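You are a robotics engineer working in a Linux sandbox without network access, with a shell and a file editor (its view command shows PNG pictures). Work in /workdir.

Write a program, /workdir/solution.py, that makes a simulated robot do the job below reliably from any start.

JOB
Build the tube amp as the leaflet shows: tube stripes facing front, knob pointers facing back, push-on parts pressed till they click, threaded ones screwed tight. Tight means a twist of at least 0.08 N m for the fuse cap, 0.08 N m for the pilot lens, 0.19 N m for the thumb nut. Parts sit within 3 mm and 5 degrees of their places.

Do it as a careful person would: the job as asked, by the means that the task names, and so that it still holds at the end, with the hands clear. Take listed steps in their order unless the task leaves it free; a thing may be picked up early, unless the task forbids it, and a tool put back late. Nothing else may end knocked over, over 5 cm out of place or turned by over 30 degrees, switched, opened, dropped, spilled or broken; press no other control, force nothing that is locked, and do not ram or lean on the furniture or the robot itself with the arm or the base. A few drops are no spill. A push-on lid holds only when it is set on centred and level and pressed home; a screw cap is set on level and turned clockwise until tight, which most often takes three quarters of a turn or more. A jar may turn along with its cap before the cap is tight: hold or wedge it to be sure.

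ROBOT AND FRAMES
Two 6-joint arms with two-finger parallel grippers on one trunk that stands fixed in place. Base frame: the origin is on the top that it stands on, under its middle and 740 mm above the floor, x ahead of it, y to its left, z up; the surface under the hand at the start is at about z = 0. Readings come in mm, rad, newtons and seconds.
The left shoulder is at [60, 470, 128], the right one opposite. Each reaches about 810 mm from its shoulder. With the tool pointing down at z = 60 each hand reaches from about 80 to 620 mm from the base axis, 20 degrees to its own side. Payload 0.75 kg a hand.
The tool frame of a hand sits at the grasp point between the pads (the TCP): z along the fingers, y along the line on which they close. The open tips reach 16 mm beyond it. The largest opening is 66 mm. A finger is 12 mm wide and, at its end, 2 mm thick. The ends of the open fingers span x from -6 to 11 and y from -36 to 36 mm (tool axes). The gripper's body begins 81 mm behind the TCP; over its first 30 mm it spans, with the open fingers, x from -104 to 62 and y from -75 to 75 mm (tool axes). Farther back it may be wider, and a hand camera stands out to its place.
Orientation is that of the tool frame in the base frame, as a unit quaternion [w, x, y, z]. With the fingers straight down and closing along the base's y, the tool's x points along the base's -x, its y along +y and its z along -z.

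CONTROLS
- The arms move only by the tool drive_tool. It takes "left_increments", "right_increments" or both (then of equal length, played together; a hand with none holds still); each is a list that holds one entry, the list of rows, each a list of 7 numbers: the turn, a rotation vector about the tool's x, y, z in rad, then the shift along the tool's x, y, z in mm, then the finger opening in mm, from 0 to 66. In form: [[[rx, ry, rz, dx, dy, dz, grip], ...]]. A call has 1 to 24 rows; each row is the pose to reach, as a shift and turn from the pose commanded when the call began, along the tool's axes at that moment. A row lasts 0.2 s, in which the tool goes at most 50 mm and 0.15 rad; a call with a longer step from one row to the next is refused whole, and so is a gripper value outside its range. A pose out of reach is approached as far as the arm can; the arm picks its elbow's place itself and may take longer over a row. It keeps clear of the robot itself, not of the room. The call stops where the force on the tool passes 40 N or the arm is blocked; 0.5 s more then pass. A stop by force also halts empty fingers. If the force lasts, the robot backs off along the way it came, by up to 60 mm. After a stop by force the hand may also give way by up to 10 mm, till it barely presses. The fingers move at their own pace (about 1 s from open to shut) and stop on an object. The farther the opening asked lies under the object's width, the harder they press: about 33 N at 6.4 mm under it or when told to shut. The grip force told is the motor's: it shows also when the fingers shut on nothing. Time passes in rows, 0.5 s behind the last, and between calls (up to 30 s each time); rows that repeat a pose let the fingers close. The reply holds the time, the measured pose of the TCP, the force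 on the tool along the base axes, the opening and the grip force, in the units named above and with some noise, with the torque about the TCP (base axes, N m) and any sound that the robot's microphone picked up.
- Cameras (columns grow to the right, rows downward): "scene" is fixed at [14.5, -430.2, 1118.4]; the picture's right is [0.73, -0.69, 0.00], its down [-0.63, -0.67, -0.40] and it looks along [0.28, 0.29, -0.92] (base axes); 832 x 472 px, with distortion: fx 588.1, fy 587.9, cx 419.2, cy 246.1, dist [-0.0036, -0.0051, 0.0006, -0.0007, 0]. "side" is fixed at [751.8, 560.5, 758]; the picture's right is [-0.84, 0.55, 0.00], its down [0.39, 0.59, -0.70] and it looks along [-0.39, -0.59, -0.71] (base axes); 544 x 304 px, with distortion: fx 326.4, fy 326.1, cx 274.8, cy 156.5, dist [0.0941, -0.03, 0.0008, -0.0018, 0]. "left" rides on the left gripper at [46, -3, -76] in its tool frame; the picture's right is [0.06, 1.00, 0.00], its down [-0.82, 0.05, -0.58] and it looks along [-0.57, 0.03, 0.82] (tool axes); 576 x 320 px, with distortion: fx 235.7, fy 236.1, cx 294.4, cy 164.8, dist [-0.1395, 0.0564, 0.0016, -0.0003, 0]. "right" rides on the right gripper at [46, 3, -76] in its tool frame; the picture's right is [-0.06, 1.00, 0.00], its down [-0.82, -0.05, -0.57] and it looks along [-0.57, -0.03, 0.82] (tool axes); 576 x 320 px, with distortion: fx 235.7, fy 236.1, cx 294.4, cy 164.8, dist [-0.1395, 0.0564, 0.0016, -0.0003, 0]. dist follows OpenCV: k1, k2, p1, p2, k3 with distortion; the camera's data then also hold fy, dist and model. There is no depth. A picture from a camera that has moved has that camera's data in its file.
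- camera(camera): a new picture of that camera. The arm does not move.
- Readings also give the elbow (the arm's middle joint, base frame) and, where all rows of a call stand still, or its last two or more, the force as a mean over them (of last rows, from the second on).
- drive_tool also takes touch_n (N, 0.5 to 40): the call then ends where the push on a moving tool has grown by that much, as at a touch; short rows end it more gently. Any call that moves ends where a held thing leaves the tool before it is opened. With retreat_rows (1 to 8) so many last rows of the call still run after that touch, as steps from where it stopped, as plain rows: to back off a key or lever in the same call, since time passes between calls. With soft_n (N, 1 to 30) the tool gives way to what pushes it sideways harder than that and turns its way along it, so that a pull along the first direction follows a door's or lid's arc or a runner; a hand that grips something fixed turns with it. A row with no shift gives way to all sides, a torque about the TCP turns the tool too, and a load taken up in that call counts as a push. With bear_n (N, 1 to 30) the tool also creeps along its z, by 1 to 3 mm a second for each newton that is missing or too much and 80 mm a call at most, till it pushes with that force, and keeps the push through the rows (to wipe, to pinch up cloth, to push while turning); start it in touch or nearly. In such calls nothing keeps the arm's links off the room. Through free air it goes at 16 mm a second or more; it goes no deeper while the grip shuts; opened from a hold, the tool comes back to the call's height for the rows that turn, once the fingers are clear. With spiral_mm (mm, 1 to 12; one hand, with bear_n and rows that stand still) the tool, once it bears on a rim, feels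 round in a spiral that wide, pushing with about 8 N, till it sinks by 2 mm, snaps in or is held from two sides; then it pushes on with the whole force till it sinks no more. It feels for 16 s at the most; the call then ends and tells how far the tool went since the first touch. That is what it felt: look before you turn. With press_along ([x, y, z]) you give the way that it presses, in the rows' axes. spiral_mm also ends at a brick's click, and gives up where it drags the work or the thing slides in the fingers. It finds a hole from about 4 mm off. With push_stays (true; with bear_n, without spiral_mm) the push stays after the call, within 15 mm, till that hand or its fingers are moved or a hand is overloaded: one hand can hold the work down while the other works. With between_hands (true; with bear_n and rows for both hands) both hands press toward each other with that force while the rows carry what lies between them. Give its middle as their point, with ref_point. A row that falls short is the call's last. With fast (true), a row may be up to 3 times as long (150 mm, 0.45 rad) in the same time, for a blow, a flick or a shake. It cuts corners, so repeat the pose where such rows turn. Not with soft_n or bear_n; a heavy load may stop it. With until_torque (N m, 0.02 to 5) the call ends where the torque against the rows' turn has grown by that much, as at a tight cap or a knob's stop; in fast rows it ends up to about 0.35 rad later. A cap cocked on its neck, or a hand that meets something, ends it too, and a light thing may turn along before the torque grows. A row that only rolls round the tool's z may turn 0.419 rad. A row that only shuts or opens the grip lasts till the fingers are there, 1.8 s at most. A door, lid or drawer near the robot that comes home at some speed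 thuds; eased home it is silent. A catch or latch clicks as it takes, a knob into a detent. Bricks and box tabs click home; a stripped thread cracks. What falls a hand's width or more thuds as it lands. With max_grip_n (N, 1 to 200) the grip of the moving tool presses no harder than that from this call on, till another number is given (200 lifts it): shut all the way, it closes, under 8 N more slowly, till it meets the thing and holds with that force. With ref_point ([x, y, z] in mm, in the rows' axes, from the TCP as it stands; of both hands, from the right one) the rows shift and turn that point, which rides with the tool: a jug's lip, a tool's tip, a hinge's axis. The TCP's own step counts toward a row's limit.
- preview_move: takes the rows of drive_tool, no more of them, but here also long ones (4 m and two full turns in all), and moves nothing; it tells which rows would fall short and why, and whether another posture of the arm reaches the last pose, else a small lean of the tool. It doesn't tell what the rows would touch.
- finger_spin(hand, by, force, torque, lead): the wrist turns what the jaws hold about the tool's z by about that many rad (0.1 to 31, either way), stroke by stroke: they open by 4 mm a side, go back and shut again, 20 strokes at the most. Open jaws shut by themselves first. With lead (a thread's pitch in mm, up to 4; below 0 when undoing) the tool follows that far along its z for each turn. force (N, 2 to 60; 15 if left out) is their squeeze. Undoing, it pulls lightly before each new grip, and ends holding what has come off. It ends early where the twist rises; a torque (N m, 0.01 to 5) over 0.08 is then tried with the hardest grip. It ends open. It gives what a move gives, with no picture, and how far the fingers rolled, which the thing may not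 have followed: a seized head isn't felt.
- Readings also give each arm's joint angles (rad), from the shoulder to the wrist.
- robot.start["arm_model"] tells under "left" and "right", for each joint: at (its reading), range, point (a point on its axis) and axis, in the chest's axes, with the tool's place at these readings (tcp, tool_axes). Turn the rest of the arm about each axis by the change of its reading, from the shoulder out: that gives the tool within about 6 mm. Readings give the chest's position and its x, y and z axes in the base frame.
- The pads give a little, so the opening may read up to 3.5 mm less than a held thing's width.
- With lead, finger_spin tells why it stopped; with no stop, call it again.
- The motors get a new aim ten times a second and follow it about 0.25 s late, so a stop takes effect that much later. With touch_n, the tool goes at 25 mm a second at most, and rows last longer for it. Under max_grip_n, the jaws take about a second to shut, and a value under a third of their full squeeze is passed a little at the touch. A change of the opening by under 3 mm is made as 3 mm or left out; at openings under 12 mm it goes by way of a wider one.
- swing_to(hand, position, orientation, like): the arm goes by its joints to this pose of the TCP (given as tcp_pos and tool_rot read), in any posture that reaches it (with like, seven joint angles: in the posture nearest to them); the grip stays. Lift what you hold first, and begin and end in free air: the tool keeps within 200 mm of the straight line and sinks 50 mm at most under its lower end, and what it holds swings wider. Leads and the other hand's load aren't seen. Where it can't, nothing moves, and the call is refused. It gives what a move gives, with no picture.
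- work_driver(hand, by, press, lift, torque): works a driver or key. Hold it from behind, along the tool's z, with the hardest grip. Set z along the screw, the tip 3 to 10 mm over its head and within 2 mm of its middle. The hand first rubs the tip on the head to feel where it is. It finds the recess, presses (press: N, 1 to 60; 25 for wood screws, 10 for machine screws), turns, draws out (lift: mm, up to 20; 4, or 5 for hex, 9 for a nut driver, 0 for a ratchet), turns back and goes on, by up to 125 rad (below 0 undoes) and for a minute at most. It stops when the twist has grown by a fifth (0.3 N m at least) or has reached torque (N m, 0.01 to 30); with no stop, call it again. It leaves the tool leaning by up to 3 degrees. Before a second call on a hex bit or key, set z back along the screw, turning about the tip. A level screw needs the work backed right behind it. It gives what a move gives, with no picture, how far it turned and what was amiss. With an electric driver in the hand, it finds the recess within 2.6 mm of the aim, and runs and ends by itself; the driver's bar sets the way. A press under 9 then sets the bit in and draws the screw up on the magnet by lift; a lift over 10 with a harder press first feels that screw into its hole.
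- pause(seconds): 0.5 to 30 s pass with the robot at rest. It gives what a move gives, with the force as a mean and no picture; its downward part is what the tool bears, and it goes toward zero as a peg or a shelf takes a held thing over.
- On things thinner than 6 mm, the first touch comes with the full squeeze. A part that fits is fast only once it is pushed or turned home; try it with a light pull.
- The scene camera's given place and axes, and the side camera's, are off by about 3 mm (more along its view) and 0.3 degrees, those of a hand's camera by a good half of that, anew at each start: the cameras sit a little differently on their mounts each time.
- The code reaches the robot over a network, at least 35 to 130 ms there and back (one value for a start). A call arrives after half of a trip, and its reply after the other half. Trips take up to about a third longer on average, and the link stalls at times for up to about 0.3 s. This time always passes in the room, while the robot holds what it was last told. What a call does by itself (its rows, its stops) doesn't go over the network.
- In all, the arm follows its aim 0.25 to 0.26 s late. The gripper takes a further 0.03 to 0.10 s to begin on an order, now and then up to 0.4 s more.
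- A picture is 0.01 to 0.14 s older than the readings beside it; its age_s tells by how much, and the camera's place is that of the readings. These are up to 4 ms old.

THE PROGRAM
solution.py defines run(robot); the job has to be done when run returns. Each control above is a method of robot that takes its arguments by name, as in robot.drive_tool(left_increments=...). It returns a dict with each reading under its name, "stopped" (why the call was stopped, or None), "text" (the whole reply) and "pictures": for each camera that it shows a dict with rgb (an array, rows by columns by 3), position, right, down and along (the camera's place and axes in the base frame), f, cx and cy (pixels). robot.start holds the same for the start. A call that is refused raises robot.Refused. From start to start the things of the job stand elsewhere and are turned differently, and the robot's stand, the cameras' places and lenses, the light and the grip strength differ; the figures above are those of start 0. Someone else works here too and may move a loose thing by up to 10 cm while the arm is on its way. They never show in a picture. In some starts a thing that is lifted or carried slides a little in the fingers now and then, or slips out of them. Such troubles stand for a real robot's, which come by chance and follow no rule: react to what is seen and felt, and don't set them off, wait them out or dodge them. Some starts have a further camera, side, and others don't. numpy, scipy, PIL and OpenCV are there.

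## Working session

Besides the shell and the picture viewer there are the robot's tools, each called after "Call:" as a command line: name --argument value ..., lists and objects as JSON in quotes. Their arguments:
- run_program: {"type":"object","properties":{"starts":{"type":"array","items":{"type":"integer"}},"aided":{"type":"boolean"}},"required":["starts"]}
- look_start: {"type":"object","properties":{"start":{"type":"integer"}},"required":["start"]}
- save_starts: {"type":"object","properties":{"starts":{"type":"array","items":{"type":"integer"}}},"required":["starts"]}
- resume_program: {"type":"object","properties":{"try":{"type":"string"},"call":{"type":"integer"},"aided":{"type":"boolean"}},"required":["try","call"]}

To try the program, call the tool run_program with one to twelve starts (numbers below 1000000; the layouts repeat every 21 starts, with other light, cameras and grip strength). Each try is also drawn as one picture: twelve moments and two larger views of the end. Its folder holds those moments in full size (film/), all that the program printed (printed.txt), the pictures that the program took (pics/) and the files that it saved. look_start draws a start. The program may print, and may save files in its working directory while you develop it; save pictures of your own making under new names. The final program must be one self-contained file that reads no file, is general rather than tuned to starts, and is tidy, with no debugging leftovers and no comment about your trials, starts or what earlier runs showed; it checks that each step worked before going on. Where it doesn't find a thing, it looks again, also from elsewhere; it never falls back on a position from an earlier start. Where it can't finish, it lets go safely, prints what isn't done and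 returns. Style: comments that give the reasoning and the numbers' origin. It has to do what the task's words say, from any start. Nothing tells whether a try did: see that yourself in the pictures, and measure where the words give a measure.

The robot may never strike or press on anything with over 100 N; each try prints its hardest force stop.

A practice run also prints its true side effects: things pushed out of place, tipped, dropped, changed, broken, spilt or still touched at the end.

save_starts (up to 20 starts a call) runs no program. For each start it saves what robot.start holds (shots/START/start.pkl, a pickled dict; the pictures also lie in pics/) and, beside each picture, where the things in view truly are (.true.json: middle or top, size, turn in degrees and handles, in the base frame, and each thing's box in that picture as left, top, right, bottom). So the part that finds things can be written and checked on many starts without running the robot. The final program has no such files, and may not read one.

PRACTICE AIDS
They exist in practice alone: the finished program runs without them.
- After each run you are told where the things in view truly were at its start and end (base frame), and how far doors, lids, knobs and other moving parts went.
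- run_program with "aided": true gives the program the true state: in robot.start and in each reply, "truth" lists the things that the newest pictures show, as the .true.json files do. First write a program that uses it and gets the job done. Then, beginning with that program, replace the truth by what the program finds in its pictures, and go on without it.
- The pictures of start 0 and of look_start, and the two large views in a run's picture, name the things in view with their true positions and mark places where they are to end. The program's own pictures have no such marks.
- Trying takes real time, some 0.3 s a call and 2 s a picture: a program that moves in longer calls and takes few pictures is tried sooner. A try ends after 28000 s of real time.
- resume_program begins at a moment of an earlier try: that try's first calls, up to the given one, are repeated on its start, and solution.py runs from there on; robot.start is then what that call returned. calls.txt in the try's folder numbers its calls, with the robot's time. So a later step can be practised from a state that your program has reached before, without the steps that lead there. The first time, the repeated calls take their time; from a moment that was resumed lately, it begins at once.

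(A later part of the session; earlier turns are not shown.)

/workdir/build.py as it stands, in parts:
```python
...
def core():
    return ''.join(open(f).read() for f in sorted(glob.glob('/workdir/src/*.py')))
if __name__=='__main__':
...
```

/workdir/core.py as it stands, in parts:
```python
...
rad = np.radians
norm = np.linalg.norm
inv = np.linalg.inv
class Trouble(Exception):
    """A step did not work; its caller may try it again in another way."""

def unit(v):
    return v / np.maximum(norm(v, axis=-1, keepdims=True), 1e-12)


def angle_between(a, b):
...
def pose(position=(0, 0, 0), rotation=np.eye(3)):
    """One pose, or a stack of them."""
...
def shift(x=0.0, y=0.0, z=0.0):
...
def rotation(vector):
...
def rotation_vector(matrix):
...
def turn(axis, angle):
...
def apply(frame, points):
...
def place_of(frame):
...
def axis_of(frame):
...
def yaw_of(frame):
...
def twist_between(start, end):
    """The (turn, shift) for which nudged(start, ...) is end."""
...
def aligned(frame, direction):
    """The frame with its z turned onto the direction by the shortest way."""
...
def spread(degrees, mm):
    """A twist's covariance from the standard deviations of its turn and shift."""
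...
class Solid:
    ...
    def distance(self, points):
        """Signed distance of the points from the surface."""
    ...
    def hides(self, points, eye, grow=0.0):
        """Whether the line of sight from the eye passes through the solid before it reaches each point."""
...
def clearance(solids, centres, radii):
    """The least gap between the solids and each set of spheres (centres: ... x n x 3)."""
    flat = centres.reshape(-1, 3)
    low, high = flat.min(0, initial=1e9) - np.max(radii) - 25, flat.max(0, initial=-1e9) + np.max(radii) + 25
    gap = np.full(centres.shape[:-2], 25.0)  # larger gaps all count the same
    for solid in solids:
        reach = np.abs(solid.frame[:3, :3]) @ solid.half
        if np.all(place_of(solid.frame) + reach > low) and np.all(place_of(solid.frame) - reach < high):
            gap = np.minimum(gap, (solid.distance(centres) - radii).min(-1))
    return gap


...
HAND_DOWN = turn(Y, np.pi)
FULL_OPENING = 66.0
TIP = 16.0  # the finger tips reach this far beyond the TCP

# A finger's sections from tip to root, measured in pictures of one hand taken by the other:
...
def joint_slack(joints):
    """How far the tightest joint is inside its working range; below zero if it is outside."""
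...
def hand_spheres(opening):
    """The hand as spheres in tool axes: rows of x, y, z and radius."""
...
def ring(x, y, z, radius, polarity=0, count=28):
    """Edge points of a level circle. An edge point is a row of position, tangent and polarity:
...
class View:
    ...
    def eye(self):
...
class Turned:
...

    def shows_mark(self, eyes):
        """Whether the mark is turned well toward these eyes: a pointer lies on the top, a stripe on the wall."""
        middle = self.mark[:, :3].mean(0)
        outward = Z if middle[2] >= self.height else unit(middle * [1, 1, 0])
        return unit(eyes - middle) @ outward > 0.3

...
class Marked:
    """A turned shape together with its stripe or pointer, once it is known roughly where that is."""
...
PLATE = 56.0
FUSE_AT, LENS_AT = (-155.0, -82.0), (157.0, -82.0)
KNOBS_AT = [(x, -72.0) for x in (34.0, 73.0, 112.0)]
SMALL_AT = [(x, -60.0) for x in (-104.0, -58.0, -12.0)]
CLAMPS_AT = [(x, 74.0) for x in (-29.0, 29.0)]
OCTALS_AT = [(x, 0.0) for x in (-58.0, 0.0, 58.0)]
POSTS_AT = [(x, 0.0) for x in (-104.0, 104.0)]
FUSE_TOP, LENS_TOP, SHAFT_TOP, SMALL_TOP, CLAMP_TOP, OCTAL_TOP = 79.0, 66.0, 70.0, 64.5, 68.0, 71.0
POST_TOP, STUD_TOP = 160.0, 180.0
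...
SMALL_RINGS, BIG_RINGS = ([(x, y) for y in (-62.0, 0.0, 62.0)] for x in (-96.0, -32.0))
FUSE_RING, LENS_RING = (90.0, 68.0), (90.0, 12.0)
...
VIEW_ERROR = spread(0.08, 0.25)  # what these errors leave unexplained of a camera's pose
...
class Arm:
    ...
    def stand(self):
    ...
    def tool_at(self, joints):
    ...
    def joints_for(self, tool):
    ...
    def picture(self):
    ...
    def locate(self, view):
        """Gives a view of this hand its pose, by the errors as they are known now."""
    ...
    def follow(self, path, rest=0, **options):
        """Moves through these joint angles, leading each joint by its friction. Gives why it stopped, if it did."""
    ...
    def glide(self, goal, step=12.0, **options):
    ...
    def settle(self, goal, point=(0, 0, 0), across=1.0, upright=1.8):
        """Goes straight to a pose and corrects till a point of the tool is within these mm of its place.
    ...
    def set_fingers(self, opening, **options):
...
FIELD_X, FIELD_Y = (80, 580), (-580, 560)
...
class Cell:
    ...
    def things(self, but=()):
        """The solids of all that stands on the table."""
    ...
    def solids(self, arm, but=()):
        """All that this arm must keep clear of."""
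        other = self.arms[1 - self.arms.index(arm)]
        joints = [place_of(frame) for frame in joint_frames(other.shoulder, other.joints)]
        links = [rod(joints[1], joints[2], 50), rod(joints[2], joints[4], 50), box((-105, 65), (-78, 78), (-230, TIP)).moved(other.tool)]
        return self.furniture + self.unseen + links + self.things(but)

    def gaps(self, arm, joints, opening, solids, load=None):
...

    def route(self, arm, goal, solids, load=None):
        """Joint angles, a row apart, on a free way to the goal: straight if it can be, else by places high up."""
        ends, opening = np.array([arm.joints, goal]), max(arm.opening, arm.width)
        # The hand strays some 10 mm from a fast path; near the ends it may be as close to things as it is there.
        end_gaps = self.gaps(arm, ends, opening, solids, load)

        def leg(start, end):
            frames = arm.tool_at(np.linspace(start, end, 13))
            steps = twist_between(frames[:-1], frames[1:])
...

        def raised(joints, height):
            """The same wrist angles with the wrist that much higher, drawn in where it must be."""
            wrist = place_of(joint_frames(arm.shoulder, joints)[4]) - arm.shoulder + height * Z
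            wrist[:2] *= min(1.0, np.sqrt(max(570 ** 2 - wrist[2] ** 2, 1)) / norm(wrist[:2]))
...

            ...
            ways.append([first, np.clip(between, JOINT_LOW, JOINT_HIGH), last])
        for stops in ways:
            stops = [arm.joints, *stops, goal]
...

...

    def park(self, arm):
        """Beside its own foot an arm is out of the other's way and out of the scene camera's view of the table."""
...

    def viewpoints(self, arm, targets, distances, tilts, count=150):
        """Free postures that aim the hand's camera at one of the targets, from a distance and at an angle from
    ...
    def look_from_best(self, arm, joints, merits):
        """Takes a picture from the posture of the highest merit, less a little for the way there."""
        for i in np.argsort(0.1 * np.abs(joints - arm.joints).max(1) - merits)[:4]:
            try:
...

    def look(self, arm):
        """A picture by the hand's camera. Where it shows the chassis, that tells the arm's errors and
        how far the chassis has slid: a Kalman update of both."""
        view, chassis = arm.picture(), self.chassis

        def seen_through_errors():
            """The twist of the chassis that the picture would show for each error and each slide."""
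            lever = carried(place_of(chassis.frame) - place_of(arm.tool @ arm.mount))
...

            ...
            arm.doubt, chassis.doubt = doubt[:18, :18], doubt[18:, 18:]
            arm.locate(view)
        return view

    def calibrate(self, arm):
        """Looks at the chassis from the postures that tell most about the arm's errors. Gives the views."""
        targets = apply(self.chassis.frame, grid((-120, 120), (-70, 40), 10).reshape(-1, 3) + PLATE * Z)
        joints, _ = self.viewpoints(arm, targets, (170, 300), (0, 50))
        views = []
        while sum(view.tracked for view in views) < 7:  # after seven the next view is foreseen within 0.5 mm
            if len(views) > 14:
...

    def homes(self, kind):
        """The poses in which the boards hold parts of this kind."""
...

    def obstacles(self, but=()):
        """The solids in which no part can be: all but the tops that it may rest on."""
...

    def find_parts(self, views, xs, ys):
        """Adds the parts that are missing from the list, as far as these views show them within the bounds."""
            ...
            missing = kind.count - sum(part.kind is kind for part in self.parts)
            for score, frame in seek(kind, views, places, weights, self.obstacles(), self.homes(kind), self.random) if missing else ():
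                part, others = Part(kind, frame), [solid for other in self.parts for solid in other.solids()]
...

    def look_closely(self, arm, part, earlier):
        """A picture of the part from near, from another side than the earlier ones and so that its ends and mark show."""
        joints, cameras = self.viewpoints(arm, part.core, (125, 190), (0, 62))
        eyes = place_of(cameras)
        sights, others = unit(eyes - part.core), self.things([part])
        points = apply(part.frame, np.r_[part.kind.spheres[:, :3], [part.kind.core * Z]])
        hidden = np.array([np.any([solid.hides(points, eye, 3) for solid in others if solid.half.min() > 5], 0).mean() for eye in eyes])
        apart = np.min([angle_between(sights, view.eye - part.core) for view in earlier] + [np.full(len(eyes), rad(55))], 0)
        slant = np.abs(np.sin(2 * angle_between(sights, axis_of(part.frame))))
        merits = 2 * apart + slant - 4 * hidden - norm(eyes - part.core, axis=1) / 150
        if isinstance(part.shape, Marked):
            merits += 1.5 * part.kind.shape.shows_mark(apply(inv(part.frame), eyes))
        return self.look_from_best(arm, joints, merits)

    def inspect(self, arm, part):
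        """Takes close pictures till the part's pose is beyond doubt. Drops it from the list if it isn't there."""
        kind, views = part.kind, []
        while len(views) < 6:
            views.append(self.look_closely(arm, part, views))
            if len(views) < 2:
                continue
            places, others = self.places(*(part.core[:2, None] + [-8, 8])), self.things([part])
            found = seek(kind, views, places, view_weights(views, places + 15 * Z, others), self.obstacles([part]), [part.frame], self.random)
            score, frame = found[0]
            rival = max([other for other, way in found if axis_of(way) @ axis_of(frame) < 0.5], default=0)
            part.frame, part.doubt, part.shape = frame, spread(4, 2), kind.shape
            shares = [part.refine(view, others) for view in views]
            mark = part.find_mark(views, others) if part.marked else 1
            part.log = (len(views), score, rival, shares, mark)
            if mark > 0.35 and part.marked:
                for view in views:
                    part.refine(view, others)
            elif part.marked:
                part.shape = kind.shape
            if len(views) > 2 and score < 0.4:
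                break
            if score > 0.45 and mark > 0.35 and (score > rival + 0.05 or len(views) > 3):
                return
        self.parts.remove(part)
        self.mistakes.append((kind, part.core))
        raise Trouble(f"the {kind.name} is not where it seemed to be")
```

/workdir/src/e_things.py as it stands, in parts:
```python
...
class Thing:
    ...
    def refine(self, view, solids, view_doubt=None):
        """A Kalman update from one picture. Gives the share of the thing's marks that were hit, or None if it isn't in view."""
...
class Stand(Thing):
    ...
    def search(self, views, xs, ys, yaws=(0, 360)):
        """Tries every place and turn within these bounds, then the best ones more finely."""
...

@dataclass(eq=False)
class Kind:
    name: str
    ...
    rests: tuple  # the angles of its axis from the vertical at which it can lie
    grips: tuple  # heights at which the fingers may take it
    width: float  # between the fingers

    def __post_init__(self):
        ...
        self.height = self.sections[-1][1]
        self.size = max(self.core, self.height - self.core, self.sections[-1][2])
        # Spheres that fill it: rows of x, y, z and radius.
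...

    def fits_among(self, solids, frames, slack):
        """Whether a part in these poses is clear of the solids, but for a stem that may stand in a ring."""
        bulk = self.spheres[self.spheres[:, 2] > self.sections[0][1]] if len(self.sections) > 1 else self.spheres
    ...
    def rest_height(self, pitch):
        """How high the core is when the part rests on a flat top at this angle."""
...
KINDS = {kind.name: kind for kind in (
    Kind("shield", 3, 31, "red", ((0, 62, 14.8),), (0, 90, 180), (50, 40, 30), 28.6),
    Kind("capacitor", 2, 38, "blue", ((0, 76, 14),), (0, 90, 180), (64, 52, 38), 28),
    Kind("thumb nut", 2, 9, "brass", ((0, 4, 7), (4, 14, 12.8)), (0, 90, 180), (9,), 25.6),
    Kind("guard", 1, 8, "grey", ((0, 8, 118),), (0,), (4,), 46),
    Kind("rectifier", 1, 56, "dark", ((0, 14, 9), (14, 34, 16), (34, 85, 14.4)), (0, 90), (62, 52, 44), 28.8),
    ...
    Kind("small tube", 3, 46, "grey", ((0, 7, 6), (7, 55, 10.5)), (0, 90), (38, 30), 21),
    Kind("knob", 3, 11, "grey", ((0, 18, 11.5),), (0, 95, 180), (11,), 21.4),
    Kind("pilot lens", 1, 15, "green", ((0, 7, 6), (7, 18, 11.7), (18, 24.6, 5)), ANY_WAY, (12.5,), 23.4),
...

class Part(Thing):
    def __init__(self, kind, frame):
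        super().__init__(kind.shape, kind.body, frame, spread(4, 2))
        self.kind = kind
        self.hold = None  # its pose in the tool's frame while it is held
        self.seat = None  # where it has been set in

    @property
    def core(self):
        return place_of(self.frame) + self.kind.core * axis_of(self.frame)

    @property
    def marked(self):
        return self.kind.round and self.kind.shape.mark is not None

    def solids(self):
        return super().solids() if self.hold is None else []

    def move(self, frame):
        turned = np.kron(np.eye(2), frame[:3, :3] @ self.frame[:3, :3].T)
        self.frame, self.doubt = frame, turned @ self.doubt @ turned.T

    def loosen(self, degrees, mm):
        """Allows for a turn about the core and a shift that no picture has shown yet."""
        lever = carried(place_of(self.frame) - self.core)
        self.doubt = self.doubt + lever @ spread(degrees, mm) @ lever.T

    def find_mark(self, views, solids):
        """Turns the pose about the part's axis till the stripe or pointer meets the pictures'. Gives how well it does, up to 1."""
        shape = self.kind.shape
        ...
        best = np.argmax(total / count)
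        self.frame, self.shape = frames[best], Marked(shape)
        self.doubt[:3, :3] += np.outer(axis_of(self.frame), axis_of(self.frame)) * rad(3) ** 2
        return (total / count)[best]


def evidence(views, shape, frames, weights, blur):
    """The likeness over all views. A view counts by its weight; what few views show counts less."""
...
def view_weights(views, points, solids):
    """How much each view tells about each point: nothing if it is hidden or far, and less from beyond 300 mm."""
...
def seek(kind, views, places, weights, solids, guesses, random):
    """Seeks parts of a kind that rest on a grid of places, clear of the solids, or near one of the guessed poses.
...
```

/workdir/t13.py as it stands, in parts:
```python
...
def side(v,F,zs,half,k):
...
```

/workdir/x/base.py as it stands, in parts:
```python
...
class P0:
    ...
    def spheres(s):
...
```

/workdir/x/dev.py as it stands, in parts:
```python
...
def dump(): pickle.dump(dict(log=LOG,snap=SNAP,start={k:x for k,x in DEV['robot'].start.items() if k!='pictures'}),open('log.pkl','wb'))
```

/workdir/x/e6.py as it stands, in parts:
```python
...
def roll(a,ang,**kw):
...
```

```bash
cd /workdir; python3 - <<'E'
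def sub(f,a,b,n=1):
    s=open(f).read();assert s.count(a)>=1,(f,a);open(f,'w').write(s.replace(a,b) if n==0 else s.replace(a,b,n))
def between(f,a,b,new):
    s=open(f).read();i=s.index(a);j=s.index(b,i) if b else len(s);open(f,'w').write(s[:i]+new+s[j:])
f='src/e_things.py'
sub(f,'''        self.size = max(self.core''','''        self.marked = self.round and self.shape.mark is not None
        self.size = max(self.core''')
sub(f,'''
    def fits_among(self''','''        # The tool's poses on it, by grip and by spin about its axis. A grip is a place on the part, a lean of the
        # hand about the line on which the fingers close, and a depth between the fingers.
        places = [h * Z for h in self.grips] if self.round else [(x, 0, 4) for x in self.grips]
        grips = np.array([pose(place) @ turn(Y, lean) @ HAND_DOWN @ shift(-PAD, 0, -depth)
                          for place in places for lean in rad(np.arange(-150, 151, 15)) for depth in (5, 10)])
        self.opening, self.spins = self.width + 10, 36 if self.round else 2
        hand = hand_spheres(self.opening)
        grips = grips[clearance(self.body, apply(grips, hand[:, :3]), hand[:, 3]) > 2.5]
        self.grasps = self.spun(np.arange(self.spins)) @ grips[:, None]

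    def spun(self, steps):
        return turn(Z, steps * 2 * np.pi / self.spins)

    def fits_among(self''')
sub(f,'grips: tuple  # heights at which the fingers may take it','grips: tuple  # where along it the fingers may take it')
sub(f,'(0, 90, 180), (9,), 25.6)','(0, 90, 180), (9, 11), 25.6)')
sub(f,'(0,), (4,), 46)','(0,), (-50, -25, 0, 25, 50), 46)')
sub(f,'(0, 95, 180), (11,), 21.4)','(0, 95, 180), (9, 12), 21.4)')
between(f,'class Part(Thing):','    def move(self','''class Part(Thing):
    def __init__(self, kind, frame):
        super().__init__(kind.shape, kind.body, frame, spread(4, 2))
        self.kind = kind
        self.hold = None  # its pose in the tool's frame while it is held
        self.seat = None  # where it has been set in on the chassis

    @property
    def core(self):
        return place_of(self.frame) + self.kind.core * axis_of(self.frame)

    @property
    def oriented(self):
        """Whether its turn about its axis is known, as far as that matters."""
        return not self.kind.marked or isinstance(self.shape, Marked)

    @property
    def load(self):
        """Its spheres in the axes of the tool that holds it."""
        return np.c_[apply(self.hold, self.kind.spheres[:, :3]), self.kind.spheres[:, 3]]

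    def straighten(self):
        """What stands or lies nearly straight does so exactly: the table tells that better than the pictures."""
        axis = axis_of(self.frame)
        for rest in (Z, -Z, unit(axis * [1, 1, 0])):
            if angle_between(axis, rest) < rad(4):
                self.frame = aligned(self.frame @ shift(z=self.kind.core), rest) @ shift(z=-self.kind.core)

''')
sub('src/b_body.py','''TIP = 16.0  # the finger tips reach this far beyond the TCP
''','''TIP, PAD = 16.0, 2.5  # the finger tips reach this far beyond the TCP, and their middle lies at this x
''')
f='src/f_cell.py'
sub(f,'''        return self.furniture + self.unseen + links + self.things(but)
''','''        return self.furniture + self.unseen + links + self.things([*but, arm.part])
''')
between(f,'    def route(self','        def raised(joints','''    def route(self, arm, goal):
        """Joint angles, a row apart, on a free way to the goal: straight if it can be, else by places high up."""
        ends, solids = np.array([arm.joints, goal]), self.solids(arm)
        opening, load = (arm.width, arm.part.load) if arm.part else (max(arm.opening, arm.width), None)
        end_gaps = self.gaps(arm, ends, opening, solids, load)

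        def leg(start, end):
            """Steps that move no part of the hand by much more than 12 mm."""
            frames = arm.tool_at(np.linspace(start, end, 13))
            steps = twist_between(frames[:-1], frames[1:])
            return np.linspace(start, end, int(max(norm(steps[:, :3], axis=1).max() * 300, norm(steps[:, 3:], axis=1).max())) + 2)[1:]

        def spare(path):
            """The gap beyond what is wanted at the tightest place, and all gaps. The hand strays some 10 mm from
            a fast path; near the ends it may be as close to things as it is there."""
            away = norm(place_of(arm.tool_at(path))[:, None] - place_of(arm.tool_at(ends)), axis=-1)
            gaps = self.gaps(arm, path, opening, solids, load)
            return (gaps - np.minimum((end_gaps - 1.5 + 0.2 * away).min(1), 20)).min(), gaps

''')
between(f,'        for stops in ways:','    def park(self','''        best = -8, None, None  # no way that is narrower than wanted by more than this
        for stops in ways:
            stops = [arm.joints, *stops, goal]
            path = np.vstack([leg(start, end) for start, end in zip(stops, stops[1:])])
            best = max(best, (*spare(path), path), key=lambda way: way[0])
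            if best[0] >= 0:
                break
        _, gaps, path = best
        if path is None or gaps.min() < min(end_gaps.min() - 2, 4):
            raise Trouble(f"no free way for the {arm.side} arm")
        # Three steps make a row in the open, one near things.
        row = np.cumsum(1 / np.clip(gaps // 8, 1, 3) + 1e-6).astype(int)
        return path[np.r_[np.diff(row, prepend=0)[:-1] > 0, True]]

    def travel(self, arm, joints):
        stopped = arm.follow(self.route(arm, joints), rest=1)
        if stopped:
            raise Trouble(f"the {arm.side} arm was stopped on its way: {stopped}")

    def other(self, arm):
        return self.arms[1 - self.arms.index(arm)]

''')
sub(f,'other = self.arms[1 - self.arms.index(arm)]\n        joints','other = self.other(arm)\n        joints')
sub(f,'- merits)[:4]:','- merits)[:8]:')
sub(f,'''        view, chassis = arm.picture(), self.chassis
''','''        view, chassis = arm.picture(), self.chassis
        if arm.part:
            arm.part.move(arm.tool @ arm.part.hold)
''')
sub(f,'''            arm.locate(view)
        return view

    def calibrate''','''            arm.locate(view)
            for part in self.parts:
                if part is arm.part:
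                    part.move(arm.tool @ part.hold)
                elif part.seat:
                    part.move(chassis.frame @ inv(frame) @ part.frame)
        return view

    def calibrate''')
between(f,'    def look_closely(self',None,'''    def look_closely(self, arm, part, earlier):
        """A picture of the part from near, from another side than the earlier ones and so that its ends and mark show."""
        joints, cameras = self.viewpoints(arm, part.core, (125, 190), (0, 66))
        eyes, others = place_of(cameras), [solid for solid in self.things([part]) if solid.half.min() > 5]

        def hidden(points, eyes):
            return np.array([np.any([solid.hides(points, eye, 3) for solid in others], 0) for eye in eyes]).reshape(len(eyes), len(points))

        def mark_shown(eyes):
            """For each eye and each spin of the part: whether the mark would show."""
            frames = part.frame @ turn(Z, rad(np.arange(0, 360, 15)))
            middles = apply(frames, [part.kind.shape.mark[:, :3].mean(0)])[:, 0]
            return part.kind.shape.shows_mark(apply(inv(frames), eyes), 0.45).T & ~hidden(middles, eyes) & (middles[:, 2] > part.core[2] - 45)

        sights = unit(eyes - part.core)
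        apart = np.min([angle_between(sights, view.eye - part.core) for view in earlier] + [np.full(len(eyes), rad(55))], 0)
        slant = np.abs(np.sin(2 * angle_between(sights, axis_of(part.frame))))
        covered = hidden(apply(part.frame, np.r_[part.kind.spheres[:, :3], [part.kind.core * Z]]), eyes).mean(1)
        merits = 2 * apart + slant - 4 * covered - norm(eyes - part.core, axis=1) / 150
        if isinstance(part.shape, Marked):
            merits += 1.5 * mark_shown(eyes)[:, 0]
        elif part.kind.marked:
            merits += 6 * (mark_shown(eyes) & ~mark_shown(np.reshape([view.eye for view in earlier], (-1, 3))).any(0)).mean(1)
        return self.look_from_best(arm, joints, merits)

    def nearest_arm(self, point):
        return min(self.arms, key=lambda arm: norm(point - arm.shoulder))

    def inspect(self, part):
        """Takes close pictures till the part's pose is beyond doubt. Drops it from the list if it isn't there."""
        kind, arm, views = part.kind, self.nearest_arm(part.core), []
        self.park(self.other(arm))
        while len(views) < 5:
            views.append(self.look_closely(arm, part, views))
            if len(views) < 2:
                continue
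            places, others = self.places(*(part.core[:2, None] + [-8, 8])), self.things([part])
            found = seek(kind, views, places, view_weights(views, places + 15 * Z, others), self.obstacles([part]), [part.frame], self.random)
            score, frame = found[0]
            rival = max([other for other, way in found if axis_of(way) @ axis_of(frame) < 0.5], default=0)
            part.frame, part.doubt, part.shape = frame, spread(4, 2), kind.shape
            shares = [part.refine(view, others) for view in views]
            mark = part.find_mark(views, others) if kind.marked else 1
            part.log = (len(views), score, rival, shares, mark)
            if kind.marked and part.oriented:
                for view in views:
                    part.refine(view, others)
            if len(views) > 2 and score < 0.35 or score > 0.45 and part.oriented and (score > rival + 0.05 or len(views) > 3):
                break
        if score < 0.42:
            self.parts.remove(part)
            self.mistakes.append((kind, part.core))
            raise Trouble(f"the {kind.name} is not where it seemed to be")
        part.straighten()
''')
f='src/d_shapes.py'
sub(f,'def shows_mark(self, eyes):','def shows_mark(self, eyes, cosine=0.3):')
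sub(f,'@ outward > 0.3','@ outward > cosine')
f='src/e_things.py'
sub(f,'''        self.frame, self.shape = frames[best], Marked(shape)
        self.doubt[:3, :3] += np.outer(axis_of(self.frame), axis_of(self.frame)) * rad(3) ** 2
''','''        if (total / count)[best] > 0.35:  # true marks reach 0.6 to 0.8
            self.frame, self.shape = frames[best], Marked(shape)
            self.doubt[:3, :3] += np.outer(axis_of(self.frame), axis_of(self.frame)) * rad(3) ** 2
''')
E
cat > src/g_plan.py <<'E'


# ------------------------------------------------------------------------------------------------
# Choosing arm and grasp, and a place to set a part down on where no one grasp will do
# ------------------------------------------------------------------------------------------------

HOVER = 14.0  # how far a part or the finger tips stay above what they are to meet, till a picture has been taken


@dataclass(eq=False)
class Seat:
    """Where a part is to go: a socket of the chassis, a ring of a board, or just a place on the table."""
    kind: Kind
    stand: Stand
    spot: np.ndarray  # the part's pose in the stand's frame once it is home
    depth: float = 0.0  # how far it goes in
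    torque: float = 0.0  # in N m, if it is screwed in
    part: Part = None
    fast: bool = False

    @property
    def frame(self):
        return self.spot if self.stand is None else self.stand.frame @ self.spot


@dataclass
class Move:
    cost: float
    arm: Arm
    grasp: np.ndarray  # the tool's pose in the part's frame
    seat: Seat
    spin: np.ndarray  # the part's pose in the seat's frame
    stroke: float = 0.0  # how far the hand can then turn it clockwise


def rise_for(kind, frame, tools):
    """How far the open hand must go up for its tips to clear a part in this pose."""
    top = (apply(frame, kind.spheres[:, :3])[:, 2] + kind.spheres[:, 3]).max()
    return top + HOVER - (place_of(tools) + TIP * axis_of(tools))[..., 2]


def strokes(costs):
    """For each grasp: through how many spins the hand can turn on clockwise."""
    free, steps = np.isfinite(costs), 0
    for step in range(1, costs.shape[-1]):
        free = free & np.isfinite(np.roll(costs, step, -1))
        steps = steps + free
    return steps


def links(first, second):
    """The cost of one grasp in two poses, by the part's spin in the second: spins x arms x grips x grasp's spins."""
    return np.array([first + np.roll(second, -spin, -1) for spin in range(first.shape[-1])])


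class Planner:
    def __init__(self, cell):
        self.cell = cell

    def costs(self, part, frame, depth=0.0, wanted=True):
        """What each grasp of the part in this pose costs, by arm, grip and spin. The cost is infinite where an arm
        can't come straight down to it, and grows with the hand's tilt and near things and joint limits."""
        cell, kind = self.cell, part.kind
        tools = frame @ kind.grasps
        tilt, slant = angle_between(axis_of(tools), -Z), np.abs(tools[..., 2, 1])
        costs, solids = np.full((2, *tilt.shape), np.inf), cell.furniture + cell.things([part])
        for arm, cost, chosen in zip(cell.arms, costs, np.broadcast_to(wanted & (tilt < rad(68)) & (slant < 0.55), costs.shape)):
            heights = np.array([0, 0.3, 1])[:, None] * np.maximum(rise_for(kind, frame, tools[chosen]), depth + HOVER)
            joints = arm.joints_for(shift(z=heights) @ tools[chosen])
            slack, gap = joint_slack(joints).min(0), np.zeros(chosen.sum())
            free = (slack > 0) & (np.ptp(joints, axis=0).max(-1) < 1)
            for stage in joints[::-1]:
                gap[free] = cell.gaps(arm, stage[free], kind.opening, solids)
                free &= gap > 1
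            cost[chosen] = np.where(free, 0.5 * (tilt[chosen] / rad(45)) ** 2 + (slant[chosen] / 0.35) ** 2
                                    + np.maximum(1 - gap / 6, 0) ** 2 + np.maximum(1 - slack / 0.2, 0) ** 2, np.inf)
        return costs

    def seat_costs(self, part, seat, frame):
        """The costs in a socket count double, and a thread wants long strokes. Also gives those, in rad."""
        costs = 2 * self.costs(part, frame, seat.depth * (part.seat is None))
        turns = strokes(costs) * 2 * np.pi / part.kind.spins
        return costs + (seat.torque > 0) * 2 / (turns + 0.05), turns

    def best(self, part, costs, seat, spins, turns=None):
        """The cheapest move among the links with these spins."""
        kind, costs = part.kind, costs[spins]
        costs = costs + self.cell.random.uniform(0, 0.05, costs.shape)  # so that a second try differs from the first
        spin, arm, grip, around = np.unravel_index(costs.argmin(), costs.shape)
        stroke = 0 if turns is None else turns[arm, grip, (around + spins[spin]) % kind.spins]
        return Move(costs.min(), self.cell.arms[arm], kind.grasps[grip, around], seat, kind.spun(spins[spin]), stroke)

    def stopovers(self, part, lying):
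        """Free places for setting the part down, upright or lying."""
        cell, kind, others = self.cell, part.kind, self.cell.obstacles([part])
        rings = [] if lying else [ring for ring in cell.rings(kind) if kind.fits_among(others, ring.frame, 1)]
        if not lying and kind.sections[0][2] < kind.sections[0][1]:  # it doesn't stand safely on its stem
            return rings
        places = cell.places(FIELD_X, FIELD_Y)
        reach = np.ones((int(kind.size / 2) + 3,) * 2)
        flat = cv2.erode(places[..., 2], reach) == cv2.dilate(places[..., 2], reach)
        places = places[::4, ::4][(flat & (places[..., 2] < PLATE))[::4, ::4]]
        room = np.min([solid.distance(places + 15 * Z) for solid in others], 0)
        out = np.array([norm(places - arm.shoulder, axis=1) for arm in cell.arms])
        merits = np.where((room > kind.size * lying + 30) & (out.min(0) > 250), np.minimum(room, 90) - out.max(0) / 10, -np.inf)
        frames = []
        while np.isfinite(merits).any() and len(frames) < (36 if lying else 10):
            place = places[merits.argmax()]
            merits[norm(places - place, axis=1) < 80] = -np.inf
            rest = turn(Z, rad(np.arange(0, 360, 60) + 30 * (len(frames) % 12 > 0))) @ turn(Y, np.pi / 2) if lying else np.eye(4)[None]
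            frames += list(pose(place + kind.rest_height(lying * np.pi / 2) * Z) @ rest @ shift(z=-kind.core))
        return rings + [Seat(kind, None, frame) for frame in frames]

    def plan(self, part, seat):
        """The next move: to the seat if a good grasp fits both ends, else to where the part can be taken anew."""
        kind, spins = part.kind, np.arange(part.kind.spins)
        # Grasps are tabled from a spin at which the fingers close level; a marked part's seat is spun alike.
        level = turn(Z, np.arctan2(-part.frame[2, 1], -part.frame[2, 0]) * (abs(part.frame[2, 2]) < 0.98))
        here = self.costs(part, part.frame @ level)
        if np.isinf(here).all():
            raise Wedged(f"the fingers find no room at the {kind.name}")
        there, turns = self.seat_costs(part, seat, seat.frame @ level)
        move = self.best(part, links(here, there), seat, spins[:1] if kind.marked else spins, turns)
        move.cost = move.cost if part.oriented else np.inf

        wanted = np.isfinite(here + np.zeros_like(there)).any(-1, keepdims=True) | np.isfinite(there).any(-1, keepdims=True)
        for lying, enough in ((False, 3.0), (True, 8.0)):
            for stop in self.stopovers(part, lying) if move.cost > enough else ():
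                between = self.costs(part, stop.frame, stop.depth, wanted)
                onward = links(there, between).min((1, 2, 3))
                if not part.oriented:  # the mark must come round to the other side
                    onward = 4 + (stop.frame @ kind.spun(spins))[:, :3, 1] @ (part.frame @ level)[:3, 1] + 10 * lying
                # Where two moves won't do either, at least the part should get more upright.
                onward = np.minimum(onward if kind.marked else np.full(kind.spins, onward.min()), 20 + 5 * lying + self.cell.random.uniform())
                way = self.best(part, links(here, between) + 1.5 + onward[:, None, None, None], stop, spins)
                move = min(move, way, key=lambda option: option.cost)
        if np.isinf(move.cost):
            raise Trouble(f"no way is found to bring the {kind.name} to its place")
        move.grasp, move.spin = level @ move.grasp, (level if move.seat is seat else np.eye(4)) @ move.spin @ inv(level)
        return move

    def plan_stroke(self, part):
        """The grasp from which a threaded part can best be turned on."""
        costs, turns = self.seat_costs(part, part.seat, part.frame)
        move = self.best(part, costs[None], part.seat, [0], turns)
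        if np.isinf(move.cost):
            raise Trouble(f"no arm can turn the {part.kind.name}")
        return move
E
python3 - <<'E'
def sub(f,a,b,n=1):
    s=open(f).read();assert s.count(a)>=1,(f,a);open(f,'w').write(s.replace(a,b) if n==0 else s.replace(a,b,n))
def between(f,a,b,new):
    s=open(f).read();i=s.index(a);j=s.index(b,i) if b else len(s);open(f,'w').write(s[:i]+new+s[j:])
import os;os.chdir('/workdir')
sub('src/a_geometry.py','''def unit(v):''','''class Wedged(Trouble):
    """A part lies so close to other things that it can't be taken."""


def unit(v):''')
f='src/f_cell.py'
between(f,'    def homes(self','    def obstacles(self','''    def rings(self, kind):
        """The seats in which the boards hold parts of this kind."""
        tubes, knobs = self.boards
        rings = {"small tube": (tubes, SMALL_RINGS, 10.5, 6), "power tube": (tubes, BIG_RINGS, 10, 14), "rectifier": (tubes, BIG_RINGS, 10, 14),
                 "fuse cap": (knobs, [FUSE_RING], 8.7, 21), "pilot lens": (knobs, [LENS_RING], 9, 7), "guard": (knobs, [(0, -60)], 20, 0)}
        board, places, height, depth = rings.get(kind.name, (None, [], 0, 0))
        return [Seat(kind, board, shift(*at, height), depth) for at in places]

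''')
sub(f,'''            for score, frame in seek(kind, views, places, weights, self.obstacles(), self.homes(kind), self.random) if missing else ():''','''            homes = [ring.frame for ring in self.rings(kind)]
            for score, frame in seek(kind, views, places, weights, self.obstacles(), homes, self.random) if missing else ():''')
# Seat belongs with the things
g=open('src/g_plan.py').read();i=g.index('@dataclass(eq=False)\nclass Seat');j=g.index('@dataclass\nclass Move')
seat=g[i:j];open('src/g_plan.py','w').write(g[:i]+g[j:])
sub('src/e_things.py','def evidence(views',seat+'def evidence(views')
s=open('src/e_things.py').read();open('src/e_things.py','w').write(s.rstrip()+'\n\n\n')
s=open('src/f_cell.py').read();open('src/f_cell.py','w').write(s.rstrip()+'\n')
sub('src/a_geometry.py','''    flat = centres.reshape(-1, 3)
    low, high = flat.min(0, initial=1e9) - np.max(radii) - 25, flat.max(0, initial=-1e9) + np.max(radii) + 25
    gap = np.full(centres.shape[:-2], 25.0)  # larger gaps all count the same
    for solid in solids:
        reach = np.abs(solid.frame[:3, :3]) @ solid.half
        if np.all(place_of(solid.frame) + reach > low) and np.all(place_of(solid.frame) - reach < high):
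            gap = np.minimum(gap, (solid.distance(centres) - radii).min(-1))
    return gap
''','''    radii = np.broadcast_to(radii, centres.shape[-2])
    sets = centres.reshape(-1, len(radii), 3)
    gaps = np.full(len(sets), 25.0)  # larger gaps all count the same
    low, high = (sets - radii[:, None]).min(1), (sets + radii[:, None]).max(1)
    for solid in solids:
        reach = np.abs(solid.frame[:3, :3]) @ solid.half
        near = np.maximum(low - place_of(solid.frame) - reach, place_of(solid.frame) - reach - high).max(1) < np.maximum(gaps, 0)
        if near.any():
            gaps[near] = np.minimum(gaps[near], (solid.distance(sets[near]) - radii).min(1))
    return gaps.reshape(centres.shape[:-2])
''')
E
cat > src/h_hands.py <<'E'


# ------------------------------------------------------------------------------------------------
# Handling the parts
# ------------------------------------------------------------------------------------------------

FIRM_GRIP = 200  # lifts the limit on the grip


class Fitter:
    def __init__(self, robot):
        self.cell = Cell(robot)
        self.planner = Planner(self.cell)

    def move_to(self, arm, tool, **options):
        stopped = arm.glide(tool, **options)
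        if stopped:
            raise Trouble(f"the {arm.side} arm was stopped: {stopped}")

    def sight(self, part, view, degrees, mm):
        """Corrects the part's pose as this hand's camera sees it, first within these bounds, then within wider ones."""
        doubt = part.doubt
        for wider in (1, 4):
            part.doubt = doubt
            part.loosen(wider * degrees, wider * mm)
            share = part.refine(view, self.cell.things([part]), VIEW_ERROR)
            if share and share >= 0.5:
                return True
        part.doubt = doubt
        return False

    def grip(self, part, move, force=FIRM_GRIP):
        """Goes over the part, looks at it once more, comes straight down and shuts the fingers on it."""
        cell, arm, kind = self.cell, move.arm, part.kind
        cell.park(cell.other(arm))
        arm.opening, tool = kind.opening, part.frame @ move.grasp
        cell.travel(arm, arm.joints_for(shift(z=rise_for(kind, part.frame, tool)) @ tool))
        if not self.sight(part, cell.look(arm), 1, 1.5):
            raise Trouble(f"the {kind.name} does not show under the hand")
        part.straighten()
        tool = part.frame @ move.grasp
        self.move_to(arm, shift(z=HOVER / 2 + rise_for(kind, part.frame, tool) - HOVER) @ tool)
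        self.move_to(arm, tool, step=8, rest=1)
        arm.settle(tool, across=1.5, upright=1.5)
        before = arm.tool
        arm.set_fingers(0, max_grip_n=force)
        if not -4.5 < arm.width - kind.width < 4:  # the pads give by up to 3.5 mm
            self.open_and_rise(arm, part)
            raise Trouble(f"the fingers missed the {kind.name}")
        # The fingers centre the part between them and turn it square to their faces.
        hold = inv((before + arm.tool) / 2) @ part.frame
        hold = aligned(pose(place_of(hold), rotation(rotation_vector(hold[:3, :3]))), axis_of(hold) * [1, 0, 1])
        middle = apply(hold, [place_of(move.grasp @ shift(PAD, 0, 8)) * [not kind.round, 0, 1]])[0]
        arm.part, part.hold = part, shift(y=-middle[1]) @ hold

    def open_and_rise(self, arm, part):
        arm.set_fingers(max(part.kind.opening, arm.width + 8))
        if arm.part:
            part.move(arm.tool @ part.hold)
        arm.part = part.hold = None
        self.move_to(arm, shift(z=max(rise_for(part.kind, part.frame, arm.tool), 0)) @ arm.tool, step=10, rest=1)

    def check_hold(self, arm, degrees, mm):
        """Looks at the held part, which may have slid in the fingers, and at what is under it."""
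        part = arm.part
        if arm.width < part.kind.width - 8:
            raise Trouble(f"the {part.kind.name} has slipped out of the fingers")
        seen = self.sight(part, self.cell.look(arm), degrees, mm)
        part.hold = inv(arm.tool) @ part.frame
        return seen

    def pick(self, part, move):
        arm, ringed = move.arm, [ring.depth for ring in self.cell.rings(part.kind) if norm(place_of(ring.frame - part.frame)) < 8]
        self.grip(part, move)
        self.move_to(arm, shift(z=max(ringed, default=6) + HOVER) @ arm.tool, step=6)

    def set_in(self, part, move):
        """Carries the part over its seat, aims by the camera and lowers it in."""
        cell, arm, seat = self.cell, move.arm, move.seat

        def tool(height):
            """The tool's pose for the part to be this high above home."""
            return shift(z=height) @ seat.frame @ move.spin @ inv(part.hold)

        def height():
            return place_of(arm.tool @ part.hold - seat.frame)[2]

        cell.travel(arm, arm.joints_for(tool(seat.depth + HOVER)))
        self.check_hold(arm, 1.5, 1)
        if not seat.depth:
            self.move_to(arm, tool(4), step=6)
            self.move_to(arm, tool(-1.5), step=2, rest=1)
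            return
        for attempt in range(4):
            arm.settle(tool(seat.depth + 4), place_of(part.hold), 2, 2)
            self.check_hold(arm, 0.5, 0.4)
            arm.settle(tool(seat.depth + 4), place_of(part.hold))
            # First only a little way in, so that the part bears lightly if it meets the rim.
            for goal in (seat.depth - 4, seat.play + 5, seat.play):
                if goal < height() - 1:
                    self.move_to(arm, tool(goal), step=1.5 if height() - goal < 12 else 4, rest=1)
                if height() > goal + 2:
                    break
            arm.follow([arm.joints_for(tool(min(height(), seat.depth) - 1))], rest=2, force=6, point=place_of(part.hold), pace=2)
            if height() < seat.play + 1.5:
                return
            arm.friction[:] = 0
            self.move_to(arm, shift(z=seat.depth + 5 - height()) @ arm.tool, step=4)
        raise Trouble(f"the {part.kind.name} does not go into its place")

    def press(self, arm, tool, point):
        """Pushes straight down, harder and harder, till there is a click. Says whether there was one."""
        clicks, joints = arm.clicks, arm.joints_for(tool)
        for force in (12, 18, 24, 30, 38, 48):
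            stopped = arm.follow([joints], rest=3, force=force, point=point, pace=1.5 if force < 32 else 30)
            if arm.clicks > clicks or place_of(arm.tool - tool)[2] < -4:
                break
        arm.friction[:] = 0
        arm.follow([arm.joints], pace=4)
        return arm.clicks > clicks

    def stroke(self, arm, part, angle, torque):
        """Turns the held part clockwise about its seat's axis. Says whether the twist stopped it."""
        axis = pose(place_of(part.seat.frame))
        angles = np.linspace(0, angle, int(angle / 0.12) + 2)[1:]
        path = arm.joints_for(axis @ shift(z=-0.2 * angles) @ turn(Z, -angles) @ inv(axis) @ arm.tool)
        stopped = arm.follow(path[np.cumprod(joint_slack(path) > -0.06) > 0], rest=2, force=5, point=place_of(part.hold), until_torque=torque)
        arm.friction[:] = 0
        arm.follow([arm.joints], pace=4)
        return stopped


def chassis_seats(chassis):
    """The leaflet's steps 2 to 9, in its order. Heights are those of the part's lower end when it is home and when it first meets its socket."""
    rows = [("fuse cap", [FUSE_AT], 57.7, FUSE_TOP, 4, 0.08), ("pilot lens", [LENS_AT], 59, LENS_TOP, 4, 0.08),
            ("knob", KNOBS_AT, 59, SHAFT_TOP, 1, 0), ("small tube", SMALL_AT, 58.5, SMALL_TOP, 1, 0), ("shield", SMALL_AT, 56, 113.5, 2, 0),
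            ("capacitor", CLAMPS_AT, 56, CLAMP_TOP, 1, 0), ("power tube", OCTALS_AT[:2], 57, OCTAL_TOP, 1, 0),
            ("rectifier", OCTALS_AT[2:], 57, OCTAL_TOP, 1, 0), ("guard", [(0, 0)], POST_TOP, STUD_TOP, 0, 0),
            ("thumb nut", POSTS_AT, 168, STUD_TOP, 4, 0.19)]
    return [Seat(KINDS[name], chassis, shift(*at, home), entry - home, play, torque) for name, places, home, entry, play, torque in rows for at in places]
E
sed -i 's|    torque: float = 0.0  # in N m, if it is screwed in|    play: float = 0.0  # how high it stays till it is pressed or screwed home\n    torque: float = 0.0  # in N m, if it is screwed in|' src/e_things.py
python3 build.py
cat > t34.py <<'E'
# offline planner test on survey states
import sys,time,pickle
from core import *
np.set_printoptions(precision=1,suppress=True,linewidth=200)
def load23(n,run='023',k=-1):
    d=pickle.load(open(f'runs/{run}_start{n}/log.pkl','rb'));st=d['snap'][k]
    class R: start=pickle.load(open(f'shots/{n}/start.pkl','rb'))
    c=Cell(R)
    for a,x in zip(c.arms,st['arms']): a.errors,a.doubt=x['errors'],x['doubt']
    for s,(f,dd) in zip((c.chassis,*c.boards,c.leaflet),st['stands']): s.frame,s.doubt=f,dd
    c.unseen=[];c.parts=[Part(KINDS[p['kind']],p['frame']) for p in st['parts']];return c
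def load22(n):
    import os,sv
    c,views,T,d=sv.load(n);fn=f'runs/022_start{n}/parts.pkl'
    if not os.path.exists(fn):
        c.find_parts([v for v in views if v.camera!='scene'],FIELD_X,FIELD_Y);pickle.dump(([(p.kind.name,p.frame) for p in c.parts],[s.frame for s in(*c.boards,c.leaflet)]),open(fn,'wb'))
    P,S=pickle.load(open(fn,'rb'));import core
    class R: start=d['start']
    e=Cell(R);e.unseen=[];e.parts=[Part(KINDS[k],f) for k,f in P];e.chassis.frame=c.chassis.frame
    for a,b in zip(e.arms,c.arms): a.errors=b.errors
    for s,f in zip((*e.boards,e.leaflet),S): s.frame=f
    return e
if __name__=='__main__':
  for n in map(int,sys.argv[1:]):
    c=load23(n,k=0) if n in(0,5,8,10) else load22(n);P=Planner(c);t0=time.process_time();out=[]
    for seat in chassis_seats(c.chassis):
        ps=[p for p in c.parts if p.kind is seat.kind and p.seat is None]
        if not ps: out.append(seat.kind.name[:5]+':none');continue
        for p in ps: p.straighten()
        p=min(ps,key=lambda p:P.costs(p,p.frame).min());s=seat.kind.name[:5]+':'
        if p.kind.marked: p.shape=Marked(p.kind.shape);p.frame=p.frame@turn(Z,c.random.uniform(0,7))
        for k in range(4):
            try: m=P.plan(p,seat)
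            except Trouble as e: s+=' '+type(e).__name__;break
            t1=np.degrees(angle_between(axis_of(p.frame@m.grasp),-Z));p.frame=m.seat.frame@m.spin;t2=np.degrees(angle_between(axis_of(p.frame@m.grasp),-Z))
            s+=f'{m.arm.side[0]}{t1:.0f}/{t2:.0f}'+('' if m.seat is seat else '>' if p.frame[2,2]>.5 else '_')
            if m.seat is seat: s+=f'({m.cost:.1f})';break
        p.frame=seat.frame;p.seat=seat
        if seat.torque:
            try: m2=P.plan_stroke(p);s+=f'[{m.stroke:.1f} {m2.arm.side[0]}{np.degrees(angle_between(axis_of(m2.grasp),-Z)):.0f} {m2.stroke:.1f}]'
            except Trouble: s+='[NO]'
        out.append(s)
    print(n,place_of(c.chassis.frame)[:2].round(),round(np.degrees(yaw_of(c.chassis.frame))),f'{time.process_time()-t0:.0f}s',' '.join(out),flush=True)
E
(python3 t34.py 0 5 8 10 1 2 4 > v/o1.txt 2>&1 &) ; python3 t34.py 6 7 12 13 14 18; sleep 5; cat v/o1.txt
```

```text
1710 linesTraceback (most recent call last):
  File "/workdir/t34.py", line 25, in <module>
    c=load23(n,k=0) if n in(0,5,8,10) else load22(n);P=Planner(c);t0=time.process_time();out=[]
                                           ~~~~~~^^^
  File "/workdir/t34.py", line 16, in load22
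    c.find_parts([v for v in views if v.camera!='scene'],FIELD_X,FIELD_Y);pickle.dump(([(p.kind.name,p.frame) for p in c.parts],[s.frame for s in(*c.boards,c.leaflet)]),open(fn,'wb'))
    ~~~~~~~~~~~~^^^^^^^^^^^^^^^^^^^^^^^^^^^^^^^^^^^^^^^^^^^^^^^^^^^^^^^^^
  File "/workdir/core.py", line 1370, in find_parts
    if norm(view.eye - place_of(stand.frame)) < 450:
                       ~~~~~~~~^^^^^^^^^^^^^
  File "/workdir/core.py", line 73, in place_of
    return frame[..., :3, 3]
           ~~~~~^^^^^^^^^^^^
TypeError: 'NoneType' object is not subscriptable
```

```bash
cd /workdir; sleep 20; cat v/o1.txt | cut -c1-700; python3 - <<'E'
s=open('/workdir/t34.py').read()
s=s.replace("        c.find_parts([v for v in views if v.camera!='scene']","        views=[v for v in views if v.camera!='scene'];c.leaflet.search([v for v in views if v.eye[1]<-150],(460,580),(-480,-340),(-16,17))\n        c.find_parts([v for v in views if v.camera!='scene']")
open('/workdir/t34.py','w').write(s)
E
timeout 560 python3 t34.py 6 7 12 13 14 18
```

```text
0 [310. -44.] 5 14s fuse :r45/45>r0/0(0.4)[5.6 r0 5.6] pilot:r7/0(0.5)[4.0 r0 4.0] knob:r0/0(0.0) knob:r4/0(0.0) knob:r5/0(0.0) small:l15/15(0.2) small:l30/30(0.7) small:l30/30(0.7) shiel:r45/45(1.7) shiel:l30/60(2.6) shiel:l61/30(1.7) capac:l45/45(1.8) capac:l60/30(1.3) power:l15/15(0.2) power:l15/15(0.2) recti:l15/15(0.7) guard:r0/0(0.0) thumb:r19/0(0.8)[5.4 r0 5.6] thumb:r7/15(1.6)[1.7 r15 1.9]
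5 [296. -30.] -15 19s fuse :r30/60(3.7)[1.9 r0 5.6] pilot:r10/15(0.5)[5.4 r15 5.2] knob:r0/0(0.0) knob:r6/0(0.1) knob:r8/0(0.1) small:l0/0(0.0) small:l15/15(0.2) small:l9/15(0.1) shiel:l15/15(0.2) shiel:l15/15(0.2) shiel:l0/0_l60/30(1.3) capac:l0/0_l60/30(1.3) capac:l45/45(1.5) power:l0/0(0.0) power:l14/15(0.2) recti:l15/15(0.2) guard:r0/0(0.0) thumb:r12/0(0.9)[5.1 l0 5.4] thumb:r15/15(1.3)[2.4 r15 2.8]
6 [326. -74.] -90 17s fuse :r46/45>r15/15(1.0)[2.3 l0 5.6] pilot:r19/60_r45/45(3.6)[1.9 r15 5.1] knob:r0/0(0.0) knob:r5/0(0.0) knob:r7/0(0.1) small:l0/0(0.0) small:l0/0(0.0) small:l15/15(0.2) shiel:l45/45(1.6) shiel:l31/60(2.7) shiel: Wedged capac:l60/30(1.3) capac:l8/0_r45/45(1.5) power:l15/15(0.2) power:l30/30(0.7) recti:l30/30(1.8) guard:r0/0(0.0) thumb:r16/30(2.0)[2.3 l0 5.4] thumb:r5/0(0.6)[5.6 r0 5.6]
7 [344. -50.] 179 16s fuse : Wedged[5.6 l30 1.6] pilot:r39/45_l45/45(3.5)[1.2 r0 4.5] knob:r0/0(0.0) knob:r10/0(0.1) knob:r8/0(0.0) small:l15/15(0.3) small:l15/15(0.2) small:l0/0(0.0) shiel:l0/0_l60/30(1.4) shiel:l60/30(1.3) shiel:l11/15_l60/30(1.4) capac:l45/45(1.5) capac:l31/60(3.2) power:l30/30(0.7) power:l30/30(0.7) recti:l15/15(0.2) guard:r0/0(0.0) thumb:r9/15(2.0)[1.4 r15 1.6] thumb:r5/0(0.7)[5.4 r0 4.9]
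12 [360.  -6.] 6 15s fuse :r30/60>r0/0(0.4)[5.4 r0 5.4] pilot:r11/15(1.7)[1.4 r15 1.4] knob:r0/0(0.0) knob:r5/0(0.0) knob:r10/15(0.2) small:l15/15(0.2) small:l15/15(0.2) small:l9/15(0.2) shiel:l15/15(0.2) shiel:l30/60(2.1) shiel:l15/15_l60/30(1.3) capac:l48/45(2.7) capac:l31/60(2.3) power:l0/0(0.0) power:l15/15(0.2) recti:l15/15(0.2) guard:r15/15(0.2) thumb:r5/0(0.5)[5.4 r0 5.4] thumb:r29/30(3.5)[1.0 l30 1.4]
13 [332. -70.] -90 15s fuse :l0/0(0.6)[5.6 l0 5.6] pilot:r10/15(0.5)[5.4 r15 4.9] knob:r6/0(0.0) knob:r6/0(0.0) knob:r6/0(0.1) small:l0/0(0.0) small:l0/0(0.0) small: Wedged shiel:l0/0(0.0) shiel:l30/60(2.2) shiel:l50/30(1.3) capac:l35/60(2.3) capac:l0/0_r60/30(1.5) power:l15/15(0.2) power:l30/30(0.7) recti:l30/30(1.2) guard:r0/0(0.0) thumb:r15/15(2.2)[1.2 l0 5.4] thumb:r7/0(0.6)[5.4 r0 5.4]
14 [356. -42.] -179 16s fuse :r19/15_l45/45(2.8)[1.9 l30 1.7] pilot:r10/15(0.8)[4.9 r0 4.4] knob:r0/0(0.0) knob:r0/0(0.0) knob:r5/0(0.0) small:l15/15(0.2) small:l15/15(0.2) small:l7/0(0.0) shiel:l15/15(0.2) shiel:l15/15(0.2) shiel:l15/15_l45/45(1.5) capac:l45/45(1.5) capac:l30/60(2.0) power:l30/30(0.7) power:l15/15(0.2) recti:l15/15(0.2) guard:r0/0(0.0) thumb:r19/30(2.1)[1.7 r30 1.7] thumb:r11/0(0.6)[5.6 r0 5.2]
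18 [322. -74.] -90 17s fuse :r30/60>r15/15(1.0)[2.3 l0 5.6] pilot:r7/15(0.7)[5.2 r15 5.2] knob:r5/0(0.0) knob:r5/0(0.0) knob:r6/0(0.1) small:l0/0(0.0) small:l0/0(0.0) small:l15/15(0.2) shiel:l0/0_r60/30(1.3) shiel:l15/15_r60/30(1.3) shiel: Wedged capac:l46/45(2.0) capac:l45/45(1.5) power:l15/15(0.2) power:l30/30(0.7) recti:l30/30(1.5) guard:r0/0(0.0) thumb:r1/15(2.0)[1.4 l0 5.4] thumb:r4/0(0.6)[5.4 r0 5.2]
```

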